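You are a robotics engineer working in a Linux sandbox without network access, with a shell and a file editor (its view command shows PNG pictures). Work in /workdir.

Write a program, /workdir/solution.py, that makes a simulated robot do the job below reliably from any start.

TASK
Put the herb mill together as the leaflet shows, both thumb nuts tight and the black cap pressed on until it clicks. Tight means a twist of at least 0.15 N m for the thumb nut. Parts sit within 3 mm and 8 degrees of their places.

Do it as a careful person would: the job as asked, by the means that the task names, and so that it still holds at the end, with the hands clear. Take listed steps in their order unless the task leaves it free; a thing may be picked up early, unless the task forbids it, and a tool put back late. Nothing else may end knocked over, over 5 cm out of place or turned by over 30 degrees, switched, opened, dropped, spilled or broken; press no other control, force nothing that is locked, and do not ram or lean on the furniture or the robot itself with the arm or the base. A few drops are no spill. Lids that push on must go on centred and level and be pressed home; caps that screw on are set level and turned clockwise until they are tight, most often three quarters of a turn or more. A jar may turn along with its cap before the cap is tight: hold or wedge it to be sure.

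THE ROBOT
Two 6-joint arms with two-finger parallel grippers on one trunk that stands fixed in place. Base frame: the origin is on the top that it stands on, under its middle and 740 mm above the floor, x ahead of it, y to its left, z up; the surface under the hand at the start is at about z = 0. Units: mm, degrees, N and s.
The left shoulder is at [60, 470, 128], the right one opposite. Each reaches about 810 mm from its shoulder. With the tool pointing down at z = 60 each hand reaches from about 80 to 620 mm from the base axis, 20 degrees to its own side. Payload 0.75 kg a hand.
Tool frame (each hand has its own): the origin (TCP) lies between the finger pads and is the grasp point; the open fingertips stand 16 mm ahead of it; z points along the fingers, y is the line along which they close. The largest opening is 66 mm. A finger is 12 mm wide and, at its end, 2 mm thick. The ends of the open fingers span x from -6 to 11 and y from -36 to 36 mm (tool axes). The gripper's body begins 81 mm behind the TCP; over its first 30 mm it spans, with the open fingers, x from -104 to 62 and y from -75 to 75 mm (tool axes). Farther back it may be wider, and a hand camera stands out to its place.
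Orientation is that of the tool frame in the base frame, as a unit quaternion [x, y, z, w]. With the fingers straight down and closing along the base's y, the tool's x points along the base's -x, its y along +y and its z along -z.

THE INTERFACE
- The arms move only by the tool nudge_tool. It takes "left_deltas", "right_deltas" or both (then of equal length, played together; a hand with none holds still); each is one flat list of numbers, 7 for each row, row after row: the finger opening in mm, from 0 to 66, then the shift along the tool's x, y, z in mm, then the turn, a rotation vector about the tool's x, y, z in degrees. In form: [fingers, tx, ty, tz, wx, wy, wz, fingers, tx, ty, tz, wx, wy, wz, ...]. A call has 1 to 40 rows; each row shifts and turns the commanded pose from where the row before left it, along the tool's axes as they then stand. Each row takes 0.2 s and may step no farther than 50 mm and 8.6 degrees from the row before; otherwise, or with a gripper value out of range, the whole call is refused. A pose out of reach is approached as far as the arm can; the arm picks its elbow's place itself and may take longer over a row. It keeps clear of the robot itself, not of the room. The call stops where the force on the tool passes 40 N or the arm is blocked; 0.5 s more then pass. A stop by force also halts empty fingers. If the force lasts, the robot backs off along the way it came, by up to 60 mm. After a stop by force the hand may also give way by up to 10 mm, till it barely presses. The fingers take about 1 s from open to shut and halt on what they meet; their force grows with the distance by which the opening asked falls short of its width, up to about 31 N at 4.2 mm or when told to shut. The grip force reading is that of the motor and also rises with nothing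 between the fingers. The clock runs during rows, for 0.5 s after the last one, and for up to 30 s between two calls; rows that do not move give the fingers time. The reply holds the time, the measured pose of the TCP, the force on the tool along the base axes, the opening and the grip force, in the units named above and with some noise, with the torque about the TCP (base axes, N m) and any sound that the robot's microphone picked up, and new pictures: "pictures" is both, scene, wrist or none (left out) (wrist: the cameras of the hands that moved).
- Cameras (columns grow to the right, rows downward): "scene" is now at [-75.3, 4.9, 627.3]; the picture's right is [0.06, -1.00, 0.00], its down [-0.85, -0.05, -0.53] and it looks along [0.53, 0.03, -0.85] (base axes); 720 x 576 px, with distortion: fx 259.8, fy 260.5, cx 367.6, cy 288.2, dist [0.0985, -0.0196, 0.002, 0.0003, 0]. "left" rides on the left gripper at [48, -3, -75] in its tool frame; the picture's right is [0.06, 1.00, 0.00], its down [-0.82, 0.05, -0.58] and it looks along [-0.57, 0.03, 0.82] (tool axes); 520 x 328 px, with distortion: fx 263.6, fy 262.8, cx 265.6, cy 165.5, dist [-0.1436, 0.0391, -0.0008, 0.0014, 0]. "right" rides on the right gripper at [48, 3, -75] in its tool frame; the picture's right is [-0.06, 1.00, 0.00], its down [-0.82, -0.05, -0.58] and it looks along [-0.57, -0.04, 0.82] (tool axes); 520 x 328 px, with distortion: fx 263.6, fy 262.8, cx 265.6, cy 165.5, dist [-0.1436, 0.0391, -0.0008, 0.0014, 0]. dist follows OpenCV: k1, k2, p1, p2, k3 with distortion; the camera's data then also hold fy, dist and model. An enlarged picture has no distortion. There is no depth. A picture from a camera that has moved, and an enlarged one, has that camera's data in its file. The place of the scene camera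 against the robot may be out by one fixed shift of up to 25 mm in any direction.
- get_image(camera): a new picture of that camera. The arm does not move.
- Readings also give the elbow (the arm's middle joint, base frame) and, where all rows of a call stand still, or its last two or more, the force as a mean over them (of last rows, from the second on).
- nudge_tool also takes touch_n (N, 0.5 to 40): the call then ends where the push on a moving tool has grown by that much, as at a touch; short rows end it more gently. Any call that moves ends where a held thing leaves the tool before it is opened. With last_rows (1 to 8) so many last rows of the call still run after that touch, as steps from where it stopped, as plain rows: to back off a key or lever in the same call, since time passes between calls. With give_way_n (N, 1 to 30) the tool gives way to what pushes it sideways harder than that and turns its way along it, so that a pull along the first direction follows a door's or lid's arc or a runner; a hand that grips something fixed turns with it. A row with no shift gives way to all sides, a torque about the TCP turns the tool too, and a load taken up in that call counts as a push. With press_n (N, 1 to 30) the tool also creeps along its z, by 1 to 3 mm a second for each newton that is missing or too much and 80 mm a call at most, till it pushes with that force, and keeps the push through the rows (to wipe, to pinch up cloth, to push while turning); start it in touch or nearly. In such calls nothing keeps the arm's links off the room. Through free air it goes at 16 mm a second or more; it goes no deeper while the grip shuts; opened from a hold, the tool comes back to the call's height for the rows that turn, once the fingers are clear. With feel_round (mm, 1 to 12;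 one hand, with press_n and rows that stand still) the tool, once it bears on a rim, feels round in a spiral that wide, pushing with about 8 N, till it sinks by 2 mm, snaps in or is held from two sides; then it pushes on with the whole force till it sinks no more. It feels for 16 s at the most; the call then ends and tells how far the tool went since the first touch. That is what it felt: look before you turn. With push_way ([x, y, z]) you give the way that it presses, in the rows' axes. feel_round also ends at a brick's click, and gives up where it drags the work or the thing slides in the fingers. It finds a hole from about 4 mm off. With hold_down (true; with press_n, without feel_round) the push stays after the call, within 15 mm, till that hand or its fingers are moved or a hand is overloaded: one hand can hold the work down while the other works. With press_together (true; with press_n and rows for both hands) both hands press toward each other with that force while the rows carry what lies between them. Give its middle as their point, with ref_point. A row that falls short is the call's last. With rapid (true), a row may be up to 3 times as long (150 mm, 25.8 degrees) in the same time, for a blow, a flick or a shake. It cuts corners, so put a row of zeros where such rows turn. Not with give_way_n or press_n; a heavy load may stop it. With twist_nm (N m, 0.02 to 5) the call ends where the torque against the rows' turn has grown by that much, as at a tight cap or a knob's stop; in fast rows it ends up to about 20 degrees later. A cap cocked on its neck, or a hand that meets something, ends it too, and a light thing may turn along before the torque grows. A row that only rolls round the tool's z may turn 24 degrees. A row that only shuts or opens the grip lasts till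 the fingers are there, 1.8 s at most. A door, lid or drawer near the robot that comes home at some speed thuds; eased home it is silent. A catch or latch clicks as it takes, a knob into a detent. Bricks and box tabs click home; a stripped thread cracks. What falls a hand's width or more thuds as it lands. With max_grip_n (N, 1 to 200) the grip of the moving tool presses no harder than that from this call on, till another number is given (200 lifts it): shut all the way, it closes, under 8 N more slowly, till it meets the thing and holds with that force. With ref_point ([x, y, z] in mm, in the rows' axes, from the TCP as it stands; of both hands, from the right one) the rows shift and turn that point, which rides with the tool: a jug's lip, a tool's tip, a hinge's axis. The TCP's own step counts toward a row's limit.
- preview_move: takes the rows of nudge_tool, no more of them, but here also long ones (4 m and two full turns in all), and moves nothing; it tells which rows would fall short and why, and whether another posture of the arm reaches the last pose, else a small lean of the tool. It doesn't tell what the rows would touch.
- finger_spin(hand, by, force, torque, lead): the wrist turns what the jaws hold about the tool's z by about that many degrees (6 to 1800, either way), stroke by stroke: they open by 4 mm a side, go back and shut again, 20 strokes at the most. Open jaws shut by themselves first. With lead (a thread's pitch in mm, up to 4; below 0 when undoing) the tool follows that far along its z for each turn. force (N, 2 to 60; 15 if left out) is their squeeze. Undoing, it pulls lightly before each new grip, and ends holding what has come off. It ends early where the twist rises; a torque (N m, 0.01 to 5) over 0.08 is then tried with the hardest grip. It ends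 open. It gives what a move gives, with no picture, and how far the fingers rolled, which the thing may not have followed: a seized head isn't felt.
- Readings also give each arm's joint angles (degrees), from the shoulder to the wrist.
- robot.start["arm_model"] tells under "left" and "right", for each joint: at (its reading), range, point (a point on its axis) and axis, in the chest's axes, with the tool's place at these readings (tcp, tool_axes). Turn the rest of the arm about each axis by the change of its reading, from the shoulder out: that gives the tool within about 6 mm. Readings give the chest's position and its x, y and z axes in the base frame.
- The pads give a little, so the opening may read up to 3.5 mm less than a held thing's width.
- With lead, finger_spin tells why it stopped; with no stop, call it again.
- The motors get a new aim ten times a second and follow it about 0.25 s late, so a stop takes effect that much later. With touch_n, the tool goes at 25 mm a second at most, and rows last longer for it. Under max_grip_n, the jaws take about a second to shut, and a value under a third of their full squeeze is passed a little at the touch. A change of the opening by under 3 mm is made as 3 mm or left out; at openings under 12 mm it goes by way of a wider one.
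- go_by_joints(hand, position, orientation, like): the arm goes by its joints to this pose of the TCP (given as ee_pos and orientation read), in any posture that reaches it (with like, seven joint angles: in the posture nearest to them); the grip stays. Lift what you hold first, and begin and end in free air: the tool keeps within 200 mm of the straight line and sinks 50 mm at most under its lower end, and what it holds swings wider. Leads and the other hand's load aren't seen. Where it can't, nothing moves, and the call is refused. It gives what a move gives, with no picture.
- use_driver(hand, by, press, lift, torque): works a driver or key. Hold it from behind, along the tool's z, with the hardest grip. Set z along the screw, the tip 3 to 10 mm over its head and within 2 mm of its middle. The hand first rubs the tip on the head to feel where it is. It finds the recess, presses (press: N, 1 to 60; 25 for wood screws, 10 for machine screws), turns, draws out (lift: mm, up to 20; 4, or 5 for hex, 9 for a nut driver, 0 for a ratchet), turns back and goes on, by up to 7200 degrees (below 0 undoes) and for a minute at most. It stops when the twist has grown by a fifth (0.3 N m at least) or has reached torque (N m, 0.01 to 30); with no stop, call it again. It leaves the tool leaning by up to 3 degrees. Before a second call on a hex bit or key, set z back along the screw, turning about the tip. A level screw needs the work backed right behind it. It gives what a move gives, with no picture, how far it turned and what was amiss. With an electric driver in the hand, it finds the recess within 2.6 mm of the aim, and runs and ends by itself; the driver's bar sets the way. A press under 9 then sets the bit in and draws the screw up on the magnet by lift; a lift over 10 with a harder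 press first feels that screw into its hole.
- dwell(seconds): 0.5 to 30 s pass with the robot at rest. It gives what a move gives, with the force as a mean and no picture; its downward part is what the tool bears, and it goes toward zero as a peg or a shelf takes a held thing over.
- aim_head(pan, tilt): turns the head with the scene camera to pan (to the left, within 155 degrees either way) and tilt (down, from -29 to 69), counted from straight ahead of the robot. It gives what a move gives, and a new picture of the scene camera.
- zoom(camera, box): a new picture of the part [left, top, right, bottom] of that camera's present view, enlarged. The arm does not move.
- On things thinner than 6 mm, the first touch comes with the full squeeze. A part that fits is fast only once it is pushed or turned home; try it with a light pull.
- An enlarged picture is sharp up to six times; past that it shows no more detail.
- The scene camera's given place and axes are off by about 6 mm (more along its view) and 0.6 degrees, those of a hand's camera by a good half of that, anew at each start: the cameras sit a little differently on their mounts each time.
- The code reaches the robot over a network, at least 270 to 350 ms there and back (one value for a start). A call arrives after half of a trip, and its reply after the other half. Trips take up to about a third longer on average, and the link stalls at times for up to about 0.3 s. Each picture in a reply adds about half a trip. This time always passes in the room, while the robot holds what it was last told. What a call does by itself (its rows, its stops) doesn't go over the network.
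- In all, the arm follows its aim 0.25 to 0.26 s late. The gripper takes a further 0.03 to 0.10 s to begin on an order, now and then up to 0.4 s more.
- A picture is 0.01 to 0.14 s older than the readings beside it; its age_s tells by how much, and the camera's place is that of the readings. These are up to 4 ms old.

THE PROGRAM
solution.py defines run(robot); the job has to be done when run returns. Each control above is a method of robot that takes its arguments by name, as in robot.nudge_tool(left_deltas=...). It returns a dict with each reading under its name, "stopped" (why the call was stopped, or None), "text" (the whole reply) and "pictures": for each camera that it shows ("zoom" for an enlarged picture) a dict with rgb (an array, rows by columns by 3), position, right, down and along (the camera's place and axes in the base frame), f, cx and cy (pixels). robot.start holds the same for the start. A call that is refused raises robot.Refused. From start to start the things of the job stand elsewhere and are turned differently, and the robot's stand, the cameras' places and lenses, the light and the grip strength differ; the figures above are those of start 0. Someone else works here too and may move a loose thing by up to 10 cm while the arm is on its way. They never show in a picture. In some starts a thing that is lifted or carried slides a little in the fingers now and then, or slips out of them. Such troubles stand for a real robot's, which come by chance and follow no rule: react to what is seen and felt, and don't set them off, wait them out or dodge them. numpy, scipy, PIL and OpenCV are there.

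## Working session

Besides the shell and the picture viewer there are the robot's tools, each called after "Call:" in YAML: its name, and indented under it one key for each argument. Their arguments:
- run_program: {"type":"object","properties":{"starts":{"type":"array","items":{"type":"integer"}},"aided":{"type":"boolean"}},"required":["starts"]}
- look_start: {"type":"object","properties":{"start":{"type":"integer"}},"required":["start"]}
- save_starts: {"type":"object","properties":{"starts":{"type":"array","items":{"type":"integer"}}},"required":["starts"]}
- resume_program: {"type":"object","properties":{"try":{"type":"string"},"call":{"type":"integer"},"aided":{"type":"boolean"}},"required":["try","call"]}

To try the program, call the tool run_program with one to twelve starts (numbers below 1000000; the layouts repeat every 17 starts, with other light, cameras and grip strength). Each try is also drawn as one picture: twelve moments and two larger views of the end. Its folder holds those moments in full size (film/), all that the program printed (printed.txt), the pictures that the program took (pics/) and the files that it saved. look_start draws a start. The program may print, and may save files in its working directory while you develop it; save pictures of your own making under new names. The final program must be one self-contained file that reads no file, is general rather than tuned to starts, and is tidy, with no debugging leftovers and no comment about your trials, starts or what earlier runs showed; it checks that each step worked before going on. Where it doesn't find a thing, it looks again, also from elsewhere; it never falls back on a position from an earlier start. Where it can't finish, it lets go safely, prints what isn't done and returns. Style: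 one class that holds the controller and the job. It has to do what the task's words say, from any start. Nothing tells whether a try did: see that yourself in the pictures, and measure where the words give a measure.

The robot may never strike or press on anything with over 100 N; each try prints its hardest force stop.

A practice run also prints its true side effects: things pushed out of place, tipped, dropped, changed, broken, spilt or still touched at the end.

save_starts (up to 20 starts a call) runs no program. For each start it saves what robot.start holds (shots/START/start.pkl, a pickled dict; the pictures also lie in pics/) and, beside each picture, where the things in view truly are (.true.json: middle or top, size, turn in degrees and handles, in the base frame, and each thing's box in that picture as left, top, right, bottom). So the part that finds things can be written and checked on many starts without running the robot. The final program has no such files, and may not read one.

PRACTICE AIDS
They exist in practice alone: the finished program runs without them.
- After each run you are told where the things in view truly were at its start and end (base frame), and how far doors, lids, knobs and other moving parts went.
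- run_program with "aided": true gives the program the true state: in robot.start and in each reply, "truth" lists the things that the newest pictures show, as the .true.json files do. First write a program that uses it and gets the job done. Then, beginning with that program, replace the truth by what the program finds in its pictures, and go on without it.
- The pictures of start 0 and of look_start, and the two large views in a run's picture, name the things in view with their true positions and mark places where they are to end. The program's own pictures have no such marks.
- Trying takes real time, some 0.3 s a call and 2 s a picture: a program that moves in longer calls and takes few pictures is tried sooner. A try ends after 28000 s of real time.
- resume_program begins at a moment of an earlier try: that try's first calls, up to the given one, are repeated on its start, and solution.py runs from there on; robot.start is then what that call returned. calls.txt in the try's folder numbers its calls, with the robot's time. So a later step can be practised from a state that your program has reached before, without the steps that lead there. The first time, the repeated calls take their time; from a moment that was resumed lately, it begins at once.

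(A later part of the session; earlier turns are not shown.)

Call:
run_program:
  starts: [160,161,162,163,164,165,166,167,168,169,170,171]

```text
start 160: the program ran to its end; ended at 1638 s after 548 calls; force stops 0; side effects: none; picture: runs/072_start160/film.png
truly, at the start (base frame, mm): mill box middle [215.0, 194.0, 19.0], turned 22.0 degrees; burr spindle middle [361.0, 44.0, 66.0], turned -163.0 degrees; burr ring middle [160.0, -133.0, 10.0], turned 128.0 degrees; mill hopper middle [370.0, 397.0, 24.0], turned 78.0 degrees; hopper lid middle [202.0, 335.0, 8.0], turned 118.0 degrees; setting collar middle [302.0, -103.0, 5.0], turned -5.0 degrees; crank handle middle [254.0, -172.0, 17.0], turned -22.0 degrees; thumb nut middle [536.0, -237.0, 7.0], turned 32.0 degrees; thumb nut middle [309.0, -288.0, 7.0], turned -168.0 degrees; spindle cap middle [421.0, -58.0, 8.0], turned -148.0 degrees; spindle rest middle [420.0, -130.0, 11.0], turned -90.0 degrees; leaflet middle [586.0, 128.0, 133.0], turned -95.0 degrees
truly, at the end (base frame, mm): mill box middle [215.0, 194.0, 19.0], turned 22.0 degrees; burr spindle middle [361.0, 44.0, 66.0], turned -162.0 degrees; burr ring middle [160.0, -133.0, 10.0], turned 128.0 degrees; mill hopper middle [370.0, 397.0, 24.0], turned 78.0 degrees; hopper lid middle [202.0, 335.0, 8.0], turned 118.0 degrees; setting collar middle [302.0, -103.0, 5.0], turned -5.0 degrees; crank handle middle [254.0, -172.0, 17.0], turned -22.0 degrees; thumb nut middle [536.0, -237.0, 7.0], turned 32.0 degrees; thumb nut middle [309.0, -288.0, 7.0], turned -168.0 degrees; spindle cap middle [421.0, -58.0, 8.0], turned -148.0 degrees
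Attempt 1 to fit the spindle failed: the fingers missed the spindle.
Attempt 2 to fit the spindle failed: the spindle is nowhere to be seen.
Attempt 3 to fit the spindle failed: the spindle is nowhere to be seen.
Attempt 4 to fit the spindle failed: the spindle is nowhere to be seen.
Giving up: it was not possible to fit the spindle. Parts not fitted: spindle, ring, hopper, first nut, second nut, lid, collar, crank, cap, box.

start 161: the program ran to its end; ended at 1411 s after 644 calls; force stops 0; side effects: none; picture: runs/072_start161/film.png
truly, at the start (base frame, mm): mill box middle [151.0, -98.0, 19.0], turned 86.0 degrees; burr spindle middle [98.0, -176.0, 58.0], turned -109.0 degrees; burr ring middle [339.0, -245.0, 10.0], turned 162.0 degrees; mill hopper middle [270.0, 404.0, 24.0], turned 25.0 degrees; hopper lid middle [90.0, 247.0, 8.0], turned 2.0 degrees; setting collar middle [55.0, 129.0, 5.0], turned -100.0 degrees; crank handle middle [257.0, -186.0, 17.0], turned 56.0 degrees; thumb nut middle [267.0, -281.0, 7.0], turned -22.0 degrees; thumb nut middle [2.0, -137.0, 7.0], turned 74.0 degrees; spindle cap middle [257.0, -385.0, 8.0], turned -115.0 degrees; leaflet middle [428.0, 77.0, 133.0], turned -93.0 degrees; spindle rest middle [270.0, -80.0, 11.0], turned -90.0 degrees
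truly, at the end (base frame, mm): mill box middle [186.0, 79.0, 27.0], turned -90.0 degrees; burr ring middle [200.0, 80.0, 78.0], turned 148.0 degrees; mill hopper middle [200.0, 81.0, 100.0], turned 90.0 degrees; hopper lid middle [200.0, 81.0, 132.0], turned 62.0 degrees; setting collar middle [199.0, 81.0, 144.0], turned -84.0 degrees; crank handle middle [199.0, 50.0, 165.0], turned -91.0 degrees; thumb nut middle [200.0, 20.0, 89.0], turned 22.0 degrees; thumb nut middle [200.0, 140.0, 89.0], turned -27.0 degrees; spindle cap middle [200.0, 81.0, 169.0], turned -174.0 degrees
Attempt 1 to fit the box failed: the left arm was stopped: out of reach.
Attempt 2 to fit the box failed: no clear way for the left arm.
The herb mill is put together.

start 162: the program ran to its end; ended at 1504 s after 617 calls; force stops 0; side effects: none; picture: runs/072_start162/film.png
truly, at the start (base frame, mm): mill box middle [182.0, 72.0, 19.0], turned 136.0 degrees; burr spindle middle [481.0, 117.0, 58.0], turned -7.0 degrees; burr ring middle [343.0, -88.0, 10.0], turned -11.0 degrees; mill hopper middle [428.0, 240.0, 24.0], turned 67.0 degrees; hopper lid middle [282.0, 430.0, 8.0], turned 67.0 degrees; setting collar middle [302.0, -156.0, 5.0], turned -150.0 degrees; crank handle middle [377.0, -223.0, 17.0], turned 105.0 degrees; thumb nut middle [533.0, -254.0, 7.0], turned -128.0 degrees; thumb nut middle [248.0, -91.0, 7.0], turned -111.0 degrees; spindle cap middle [446.0, -295.0, 8.0], turned -7.0 degrees; spindle rest middle [420.0, -130.0, 11.0], turned -90.0 degrees; leaflet middle [639.0, 30.0, 133.0], turned -90.0 degrees
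truly, at the end (base frame, mm): mill box middle [335.0, 30.0, 27.0], turned -89.0 degrees; burr spindle middle [350.0, 30.0, 111.0], turned -28.0 degrees; burr ring middle [350.0, 30.0, 78.0], turned -69.0 degrees; mill hopper middle [350.0, 31.0, 100.0], turned 90.0 degrees; hopper lid middle [350.0, 30.0, 132.0], turned 170.0 degrees; setting collar middle [349.0, 31.0, 144.0], turned 147.0 degrees; crank handle middle [350.0, -1.0, 165.0], turned -88.0 degrees; thumb nut middle [350.0, -30.0, 89.0], turned -51.0 degrees; thumb nut middle [350.0, 90.0, 89.0], turned 145.0 degrees; spindle cap middle [349.0, 30.0, 169.0], turned 143.0 degrees
Attempt 1 to fit the hopper failed: the hopper is not where it was.
Attempt 1 to fit the box failed: the box is not home.
The herb mill is put together.

start 163: the program ran to its end; ended at 1509 s after 642 calls; force stops 0; side effects: none; picture: runs/072_start163/film.png
truly, at the start (base frame, mm): mill box middle [162.0, 315.0, 19.0], turned -33.0 degrees; burr spindle middle [446.0, 7.0, 58.0], turned -74.0 degrees; burr ring middle [205.0, 115.0, 10.0], turned -15.0 degrees; mill hopper middle [341.0, 388.0, 24.0], turned 47.0 degrees; hopper lid middle [328.0, 244.0, 8.0], turned 47.0 degrees; setting collar middle [346.0, -62.0, 5.0], turned -18.0 degrees; crank handle middle [225.0, -139.0, 17.0], turned -118.0 degrees; thumb nut middle [249.0, -294.0, 7.0], turned -107.0 degrees; thumb nut middle [228.0, -25.0, 7.0], turned 22.0 degrees; spindle cap middle [306.0, -291.0, 8.0], turned 102.0 degrees; spindle rest middle [420.0, -80.0, 11.0], turned -90.0 degrees; leaflet middle [616.0, 100.0, 133.0], turned -84.0 degrees
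truly, at the end (base frame, mm): mill box middle [335.0, 80.0, 27.0], turned -89.0 degrees; burr spindle middle [350.0, 80.0, 111.0], turned -155.0 degrees; mill hopper middle [350.0, 80.0, 100.0], turned 90.0 degrees; hopper lid middle [350.0, 80.0, 132.0], turned 15.0 degrees; setting collar middle [350.0, 80.0, 144.0], turned 168.0 degrees; crank handle middle [350.0, 49.0, 165.0], turned -91.0 degrees; thumb nut middle [350.0, 140.0, 89.0], turned -163.0 degrees; thumb nut middle [350.0, 20.0, 89.0], turned 16.0 degrees; spindle cap middle [350.0, 80.0, 169.0], turned 47.0 degrees
Attempt 1 to fit the box failed: the box is not home.
The herb mill is put together.

start 164: the program ran to its end; ended at 1286 s after 569 calls; force stops 0; side effects: none; picture: runs/072_start164/film.png
truly, at the start (base frame, mm): mill box middle [81.0, 263.0, 19.0], turned -24.0 degrees; burr spindle middle [481.0, -277.0, 58.0], turned -125.0 degrees; burr ring middle [323.0, -304.0, 10.0], turned 174.0 degrees; mill hopper middle [381.0, 237.0, 24.0], turned 114.0 degrees; hopper lid middle [153.0, 51.0, 8.0], turned -18.0 degrees; setting collar middle [286.0, -138.0, 5.0], turned -19.0 degrees; crank handle middle [122.0, -268.0, 17.0], turned 14.0 degrees; thumb nut middle [428.0, -197.0, 7.0], turned 71.0 degrees; thumb nut middle [128.0, -69.0, 7.0], turned 122.0 degrees; spindle cap middle [288.0, -86.0, 8.0], turned 97.0 degrees; leaflet middle [569.0, -22.0, 133.0], turned -91.0 degrees; spindle rest middle [370.0, -130.0, 11.0], turned -90.0 degrees
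truly, at the end (base frame, mm): mill box middle [285.0, 31.0, 27.0], turned -90.0 degrees; burr spindle middle [300.0, 30.0, 111.0], turned -27.0 degrees; mill hopper middle [300.0, 30.0, 100.0], turned -90.0 degrees; hopper lid middle [300.0, 29.0, 132.0], turned 9.0 degrees; setting collar middle [300.0, 29.0, 144.0], turned -66.0 degrees; crank handle middle [301.0, -2.0, 165.0], turned -87.0 degrees; thumb nut middle [300.0, -30.0, 89.0], turned 112.0 degrees; thumb nut middle [300.0, 90.0, 89.0], turned 97.0 degrees; spindle cap middle [300.0, 29.0, 169.0], turned 66.0 degrees
The herb mill is put together.

start 165: the program ran to its end; ended at 1427 s after 599 calls; force stops 0; side effects: none; picture: runs/072_start165/film.png
truly, at the start (base frame, mm): mill box middle [247.0, 172.0, 19.0], turned 167.0 degrees; burr spindle middle [150.0, -238.0, 58.0], turned -150.0 degrees; burr ring middle [326.0, -143.0, 10.0], turned -108.0 degrees; mill hopper middle [338.0, 348.0, 24.0], turned 85.0 degrees; hopper lid middle [138.0, 301.0, 8.0], turned 103.0 degrees; setting collar middle [193.0, -57.0, 5.0], turned 152.0 degrees; crank handle middle [226.0, 23.0, 17.0], turned 154.0 degrees; thumb nut middle [247.0, -255.0, 7.0], turned 170.0 degrees; thumb nut middle [292.0, -375.0, 7.0], turned -70.0 degrees; spindle cap middle [305.0, -439.0, 8.0], turned 95.0 degrees; spindle rest middle [420.0, -130.0, 11.0], turned -90.0 degrees; leaflet middle [580.0, 144.0, 133.0], turned -103.0 degrees
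truly, at the end (base frame, mm): mill box middle [336.0, 31.0, 27.0], turned -90.0 degrees; burr ring middle [350.0, 31.0, 78.0], turned -180.0 degrees; mill hopper middle [350.0, 31.0, 100.0], turned -90.0 degrees; hopper lid middle [350.0, 31.0, 132.0], turned -122.0 degrees; setting collar middle [350.0, 31.0, 144.0], turned 93.0 degrees; crank handle middle [349.0, 0.0, 165.0], turned -91.0 degrees; thumb nut middle [350.0, 90.0, 89.0], turned -138.0 degrees; thumb nut middle [350.0, -30.0, 89.0], turned -8.0 degrees; spindle cap middle [350.0, 31.0, 169.0], turned -85.0 degrees
Attempt 1 to fit the hopper failed: the hopper is not where it was.
The herb mill is put together.

start 166: the program ran to its end; ended at 1622 s after 692 calls; force stops 0; side effects: none; picture: runs/072_start166/film.png
truly, at the start (base frame, mm): mill box middle [142.0, 248.0, 19.0], turned 125.0 degrees; burr spindle middle [167.0, -146.0, 58.0], turned 3.0 degrees; burr ring middle [367.0, -191.0, 10.0], turned 40.0 degrees; mill hopper middle [425.0, 236.0, 24.0], turned -103.0 degrees; hopper lid middle [352.0, 399.0, 8.0], turned 116.0 degrees; setting collar middle [354.0, -306.0, 5.0], turned 106.0 degrees; crank handle middle [114.0, -199.0, 17.0], turned -73.0 degrees; thumb nut middle [564.0, -216.0, 7.0], turned 70.0 degrees; thumb nut middle [252.0, -303.0, 7.0], turned -37.0 degrees; spindle cap middle [366.0, -256.0, 8.0], turned 165.0 degrees; spindle rest middle [420.0, -80.0, 11.0], turned -90.0 degrees; leaflet middle [628.0, 156.0, 133.0], turned -95.0 degrees
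truly, at the end (base frame, mm): mill box middle [335.0, 79.0, 27.0], turned -90.0 degrees; burr ring middle [350.0, 79.0, 78.0], turned 9.0 degrees; mill hopper middle [351.0, 79.0, 100.0], turned -90.0 degrees; hopper lid middle [350.0, 79.0, 132.0], turned 176.0 degrees; setting collar middle [350.0, 79.0, 144.0], turned 60.0 degrees; crank handle middle [349.0, 47.0, 165.0], turned -92.0 degrees; thumb nut middle [350.0, 20.0, 89.0], turned 163.0 degrees; thumb nut middle [350.0, 140.0, 89.0], turned -140.0 degrees; spindle cap middle [350.0, 78.0, 169.0], turned 136.0 degrees
Attempt 1 to fit the hopper failed: the hopper slipped out of the fingers.
The herb mill is put together.

start 167: the program ran to its end; ended at 1338 s after 574 calls; force stops 0; side effects: none; picture: runs/072_start167/film.png
truly, at the start (base frame, mm): mill box middle [151.0, -43.0, 19.0], turned 178.0 degrees; burr spindle middle [240.0, 88.0, 66.0], turned -167.0 degrees; burr ring middle [167.0, 87.0, 10.0], turned -8.0 degrees; mill hopper middle [422.0, 387.0, 24.0], turned 0.0 degrees; hopper lid middle [242.0, 266.0, 8.0], turned 166.0 degrees; setting collar middle [371.0, -165.0, 5.0], turned -102.0 degrees; crank handle middle [263.0, -215.0, 17.0], turned 126.0 degrees; thumb nut middle [144.0, -195.0, 7.0], turned -74.0 degrees; thumb nut middle [389.0, -249.0, 7.0], turned -19.0 degrees; spindle cap middle [106.0, -273.0, 8.0], turned -151.0 degrees; spindle rest middle [370.0, -80.0, 11.0], turned -90.0 degrees; leaflet middle [592.0, 71.0, 133.0], turned -91.0 degrees
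truly, at the end (base frame, mm): mill box middle [286.0, 81.0, 27.0], turned -90.0 degrees; mill hopper middle [300.0, 80.0, 100.0], turned 90.0 degrees; hopper lid middle [301.0, 79.0, 132.0], turned -90.0 degrees; setting collar middle [300.0, 79.0, 144.0], turned -129.0 degrees; crank handle middle [300.0, 48.0, 165.0], turned -90.0 degrees; thumb nut middle [300.0, 20.0, 89.0], turned -60.0 degrees; thumb nut middle [300.0, 140.0, 89.0], turned 171.0 degrees; spindle cap middle [300.0, 79.0, 169.0], turned 90.0 degrees
The herb mill is put together.

start 168: the program ran to its end; ended at 1513 s after 676 calls; force stops 0; side effects: none; picture: runs/072_start168/film.png
truly, at the start (base frame, mm): mill box middle [491.0, 318.0, 19.0], turned -94.0 degrees; burr spindle middle [367.0, -211.0, 58.0], turned 91.0 degrees; burr ring middle [325.0, -76.0, 10.0], turned -141.0 degrees; mill hopper middle [459.0, 424.0, 24.0], turned 19.0 degrees; hopper lid middle [243.0, 425.0, 8.0], turned -2.0 degrees; setting collar middle [326.0, -354.0, 5.0], turned 63.0 degrees; crank handle middle [290.0, -241.0, 17.0], turned 167.0 degrees; thumb nut middle [292.0, -142.0, 7.0], turned 42.0 degrees; thumb nut middle [224.0, -335.0, 7.0], turned 119.0 degrees; spindle cap middle [239.0, 111.0, 8.0], turned -24.0 degrees; spindle rest middle [420.0, -80.0, 11.0], turned -90.0 degrees; leaflet middle [609.0, 6.0, 133.0], turned -93.0 degrees
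truly, at the end (base frame, mm): mill box middle [335.0, 80.0, 27.0], turned -90.0 degrees; burr ring middle [350.0, 80.0, 78.0], turned -156.0 degrees; mill hopper middle [350.0, 79.0, 100.0], turned 90.0 degrees; hopper lid middle [350.0, 79.0, 132.0], turned 103.0 degrees; setting collar middle [350.0, 79.0, 144.0], turned -126.0 degrees; crank handle middle [349.0, 48.0, 165.0], turned -91.0 degrees; thumb nut middle [350.0, 20.0, 89.0], turned 47.0 degrees; thumb nut middle [350.0, 140.0, 89.0], turned 16.0 degrees; spindle cap middle [350.0, 79.0, 169.0], turned -26.0 degrees
Attempt 1 to fit the box failed: the box is not home.
The herb mill is put together.

start 169: the program ran to its end; ended at 3351 s after 1031 calls; force stops 0; side effects: none; picture: runs/072_start169/film.png
truly, at the start (base frame, mm): mill box middle [454.0, 177.0, 19.0], turned -85.0 degrees; burr spindle middle [495.0, -78.0, 58.0], turned -96.0 degrees; burr ring middle [305.0, 177.0, 10.0], turned 86.0 degrees; mill hopper middle [401.0, 292.0, 24.0], turned -18.0 degrees; hopper lid middle [295.0, 464.0, 8.0], turned 100.0 degrees; setting collar middle [332.0, -240.0, 5.0], turned -134.0 degrees; crank handle middle [471.0, 48.0, 17.0], turned -82.0 degrees; thumb nut middle [484.0, -197.0, 7.0], turned 6.0 degrees; thumb nut middle [435.0, -55.0, 7.0], turned 101.0 degrees; spindle cap middle [230.0, -10.0, 8.0], turned -139.0 degrees
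truly, at the end (base frame, mm): mill box middle [335.0, 30.0, 27.0], turned 89.0 degrees; burr ring middle [350.0, 30.0, 78.0], turned 177.0 degrees; mill hopper middle [350.0, 30.0, 100.0], turned 89.0 degrees; hopper lid middle [351.0, 30.0, 132.0], turned -171.0 degrees; setting collar middle [351.0, 30.0, 144.0], turned 165.0 degrees; crank handle middle [352.0, -1.0, 165.0], turned -87.0 degrees; thumb nut middle [350.0, -30.0, 89.0], turned 77.0 degrees; thumb nut middle [350.0, 90.0, 89.0], turned 115.0 degrees; spindle cap middle [351.0, 30.0, 169.0], turned -138.0 degrees
Attempt 1 to fit the box failed: the box does not show in the fingers.
Attempt 2 to fit the box failed: the box is not home.
Attempt 3 to fit the box failed: the box is nowhere to be seen.
Attempt 4 to fit the box failed: the box is nowhere to be seen.
Attempt 5 to fit the box failed: the box is nowhere to be seen.
Giving up: it was not possible to fit the box. Parts not fitted: box.

start 170: the program ran to its end; ended at 1661 s after 728 calls; force stops 0; side effects: none; picture: runs/072_start170/film.png
truly, at the start (base frame, mm): mill box middle [183.0, 183.0, 19.0], turned 138.0 degrees; burr spindle middle [199.0, 79.0, 58.0], turned 59.0 degrees; burr ring middle [225.0, -64.0, 10.0], turned 167.0 degrees; mill hopper middle [428.0, 297.0, 24.0], turned 131.0 degrees; hopper lid middle [269.0, 396.0, 8.0], turned 68.0 degrees; setting collar middle [192.0, -374.0, 5.0], turned 9.0 degrees; crank handle middle [208.0, -218.0, 17.0], turned 106.0 degrees; thumb nut middle [453.0, -339.0, 7.0], turned -11.0 degrees; thumb nut middle [442.0, -225.0, 7.0], turned -4.0 degrees; spindle cap middle [443.0, -42.0, 8.0], turned 48.0 degrees; spindle rest middle [420.0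, -130.0, 11.0], turned -90.0 degrees; leaflet middle [627.0, 25.0, 133.0], turned -91.0 degrees
truly, at the end (base frame, mm): mill box middle [336.0, 30.0, 27.0], turned -90.0 degrees; burr ring middle [349.0, 30.0, 78.0], turned -116.0 degrees; mill hopper middle [350.0, 31.0, 100.0], turned 90.0 degrees; hopper lid middle [350.0, 30.0, 132.0], turned 166.0 degrees; setting collar middle [350.0, 30.0, 144.0], turned -107.0 degrees; crank handle middle [349.0, -1.0, 165.0], turned -90.0 degrees; thumb nut middle [350.0, -30.0, 89.0], turned 60.0 degrees; thumb nut middle [350.0, 90.0, 89.0], turned 28.0 degrees; spindle cap middle [349.0, 30.0, 169.0], turned 35.0 degrees
The herb mill is put together.

start 171: the program ran to its end; ended at 1413 s after 630 calls; force stops 0; side effects: none; picture: runs/072_start171/film.png
truly, at the start (base frame, mm): mill box middle [135.0, 283.0, 19.0], turned -82.0 degrees; burr spindle middle [440.0, -6.0, 58.0], turned -59.0 degrees; burr ring middle [227.0, 189.0, 10.0], turned -55.0 degrees; mill hopper middle [385.0, 460.0, 24.0], turned 76.0 degrees; hopper lid middle [215.0, 396.0, 8.0], turned 151.0 degrees; setting collar middle [226.0, 59.0, 5.0], turned -54.0 degrees; crank handle middle [455.0, 146.0, 17.0], turned 160.0 degrees; thumb nut middle [244.0, -325.0, 7.0], turned 44.0 degrees; thumb nut middle [498.0, -4.0, 7.0], turned 121.0 degrees; spindle cap middle [300.0, -346.0, 8.0], turned 53.0 degrees
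truly, at the end (base frame, mm): mill box middle [336.0, 80.0, 27.0], turned -90.0 degrees; burr spindle middle [350.0, 79.0, 111.0], turned -89.0 degrees; mill hopper middle [351.0, 80.0, 100.0], turned -90.0 degrees; hopper lid middle [351.0, 79.0, 132.0], turned -90.0 degrees; setting collar middle [350.0, 79.0, 144.0], turned -55.0 degrees; crank handle middle [351.0, 48.0, 165.0], turned -90.0 degrees; thumb nut middle [350.0, 140.0, 89.0], turned 55.0 degrees; thumb nut middle [350.0, 20.0, 89.0], turned -9.0 degrees; spindle cap middle [351.0, 79.0, 169.0], turned -174.0 degrees
The herb mill is put together.
```

```bash
cd /workdir/runs/072_start169; ls; ls pics | wc -l; wc -l calls.txt; sed -n 560,760p calls.txt | cut -c1-130
```

```text
calls.txt
film
film.png
pics
printed.txt
solution.py
562
1031 calls.txt
560 1321.8 s nudge_tool
561 1322.1 s zoom
562 1329.6 s nudge_tool
563 1329.9 s zoom
564 1332.5 s nudge_tool
565 1333.8 s nudge_tool
566 1334.1 s zoom
567 1334.6 s zoom
568 1336.4 s nudge_tool
569 1337.7 s nudge_tool
570 1339.0 s nudge_tool
571 1340.2 s nudge_tool
572 1342.8 s nudge_tool
573 1344.1 s nudge_tool
574 1345.3 s nudge_tool
575 1346.6 s nudge_tool
576 1347.8 s nudge_tool
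577 1349.0 s nudge_tool
578 1350.2 s nudge_tool
579 1351.4 s nudge_tool
580 1352.7 s nudge_tool
581 1354.0 s nudge_tool
582 1355.8 s nudge_tool
583 1357.4 s nudge_tool
584 1357.7 s zoom
585 1358.2 s zoom
586 1359.8 s nudge_tool
587 1362.4 s nudge_tool
588 1363.7 s nudge_tool
589 1364.9 s nudge_tool
590 1366.1 s nudge_tool
591 1367.3 s nudge_tool
592 1368.5 s nudge_tool
593 1369.8 s nudge_tool
594 1371.0 s nudge_tool
595 1372.2 s nudge_tool
596 1374.1 s nudge_tool
597 1375.9 s nudge_tool
598 1376.2 s zoom
599 1376.7 s zoom
600 1379.8 s nudge_tool
601 1381.0 s nudge_tool
602 1382.2 s nudge_tool
603 1383.5 s nudge_tool
604 1384.7 s nudge_tool
605 1385.9 s nudge_tool
606 1387.1 s nudge_tool
607 1388.3 s nudge_tool
608 1389.5 s nudge_tool
609 1391.4 s nudge_tool
610 1393.0 s nudge_tool
611 1393.3 s zoom
612 1393.8 s zoom
613 1395.5 s nudge_tool
614 1396.7 s nudge_tool
615 1398.0 s nudge_tool
616 1400.6 s nudge_tool
617 1401.8 s nudge_tool
618 1403.0 s nudge_tool
619 1404.3 s nudge_tool
620 1405.5 s nudge_tool
621 1406.7 s nudge_tool
622 1407.9 s nudge_tool
623 1409.2 s nudge_tool
624 1410.4 s nudge_tool
625 1411.6 s nudge_tool
626 1412.8 s nudge_tool
627 1414.1 s nudge_tool
628 1415.3 s nudge_tool
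629 1416.5 s nudge_tool
630 1417.7 s nudge_tool
631 1418.9 s nudge_tool
632 1420.3 s nudge_tool
633 1423.6 s nudge_tool
634 1440.0 s nudge_tool
635 1441.8 s nudge_tool
636 1448.5 s nudge_tool
637 1448.8 s zoom
638 1453.3 s nudge_tool
639 1454.5 s nudge_tool
640 1455.8 s nudge_tool
641 1457.0 s nudge_tool
642 1458.2 s nudge_tool
643 1459.5 s nudge_tool
644 1460.7 s nudge_tool
645 1462.0 s nudge_tool
646 1463.3 s nudge_tool
647 1464.5 s nudge_tool
648 1465.8 s nudge_tool
649 1467.0 s nudge_tool
650 1468.2 s nudge_tool
651 1469.5 s nudge_tool
652 1470.7 s nudge_tool
653 1472.0 s nudge_tool
654 1473.2 s nudge_tool
655 1474.5 s nudge_tool
656 1476.5 s nudge_tool
657 1477.9 s nudge_tool
658 1481.1 s nudge_tool
659 1483.2 s nudge_tool
660 1489.7 s nudge_tool
661 1490.0 s zoom
662 1493.1 s zoom
663 1496.0 s zoom
664 1496.5 s zoom
665 1496.9 s zoom
666 1497.4 s zoom
667 1497.9 s zoom
668 1498.4 s zoom
669 1527.2 s nudge_tool
670 1531.6 s nudge_tool
671 1531.9 s zoom
672 1554.8 s nudge_tool
673 1556.6 s nudge_tool
674 1560.7 s nudge_tool
675 1561.0 s zoom
676 1579.9 s nudge_tool
677 1581.1 s nudge_tool
678 1585.8 s nudge_tool
679 1586.1 s zoom
680 1599.3 s nudge_tool
681 1600.6 s nudge_tool
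682 1605.4 s nudge_tool
683 1605.7 s zoom
684 1621.9 s nudge_tool
685 1623.1 s nudge_tool
686 1627.5 s nudge_tool
687 1627.8 s zoom
688 1641.4 s nudge_tool
689 1642.6 s nudge_tool
690 1646.8 s nudge_tool
691 1647.1 s zoom
692 1663.4 s nudge_tool
693 1664.6 s nudge_tool
694 1668.7 s nudge_tool
695 1669.0 s zoom
696 1681.1 s nudge_tool
697 1682.3 s nudge_tool
698 1686.5 s nudge_tool
699 1686.8 s zoom
700 1699.1 s nudge_tool
701 1702.4 s nudge_tool
702 1702.7 s zoom
703 1718.0 s nudge_tool
704 1719.3 s nudge_tool
705 1723.3 s nudge_tool
706 1723.7 s zoom
707 1736.5 s nudge_tool
708 1739.8 s nudge_tool
709 1740.1 s zoom
710 1755.3 s nudge_tool
711 1756.5 s nudge_tool
712 1762.5 s nudge_tool
713 1762.8 s zoom
714 1774.6 s nudge_tool
715 1775.8 s nudge_tool
716 1781.5 s nudge_tool
717 1781.9 s zoom
718 1791.7 s nudge_tool
719 1792.9 s nudge_tool
720 1797.2 s nudge_tool
721 1797.5 s zoom
722 1804.5 s nudge_tool
723 1807.9 s nudge_tool
724 1808.2 s zoom
725 1819.3 s nudge_tool
726 1820.5 s nudge_tool
727 1825.1 s nudge_tool
728 1825.4 s zoom
729 1836.5 s nudge_tool
730 1837.7 s nudge_tool
731 1842.0 s nudge_tool
732 1842.3 s zoom
733 1856.3 s nudge_tool
734 1857.5 s nudge_tool
735 1862.8 s nudge_tool
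736 1863.1 s zoom
737 1869.6 s nudge_tool
738 1873.9 s nudge_tool
739 1874.2 s zoom
740 1883.9 s nudge_tool
741 1885.3 s nudge_tool
742 1893.7 s nudge_tool
743 1894.0 s zoom
744 1905.4 s nudge_tool
745 1909.9 s nudge_tool
746 1910.2 s zoom
747 1924.5 s nudge_tool
748 1925.7 s nudge_tool
749 1934.7 s nudge_tool
750 1935.9 s nudge_tool
751 1936.2 s zoom
752 1942.3 s nudge_tool
753 1948.2 s nudge_tool
754 1948.5 s zoom
755 1957.4 s nudge_tool
756 1958.6 s nudge_tool
757 1964.7 s nudge_tool
758 1965.0 s zoom
759 1974.9 s nudge_tool
760 1978.5 s nudge_tool
```

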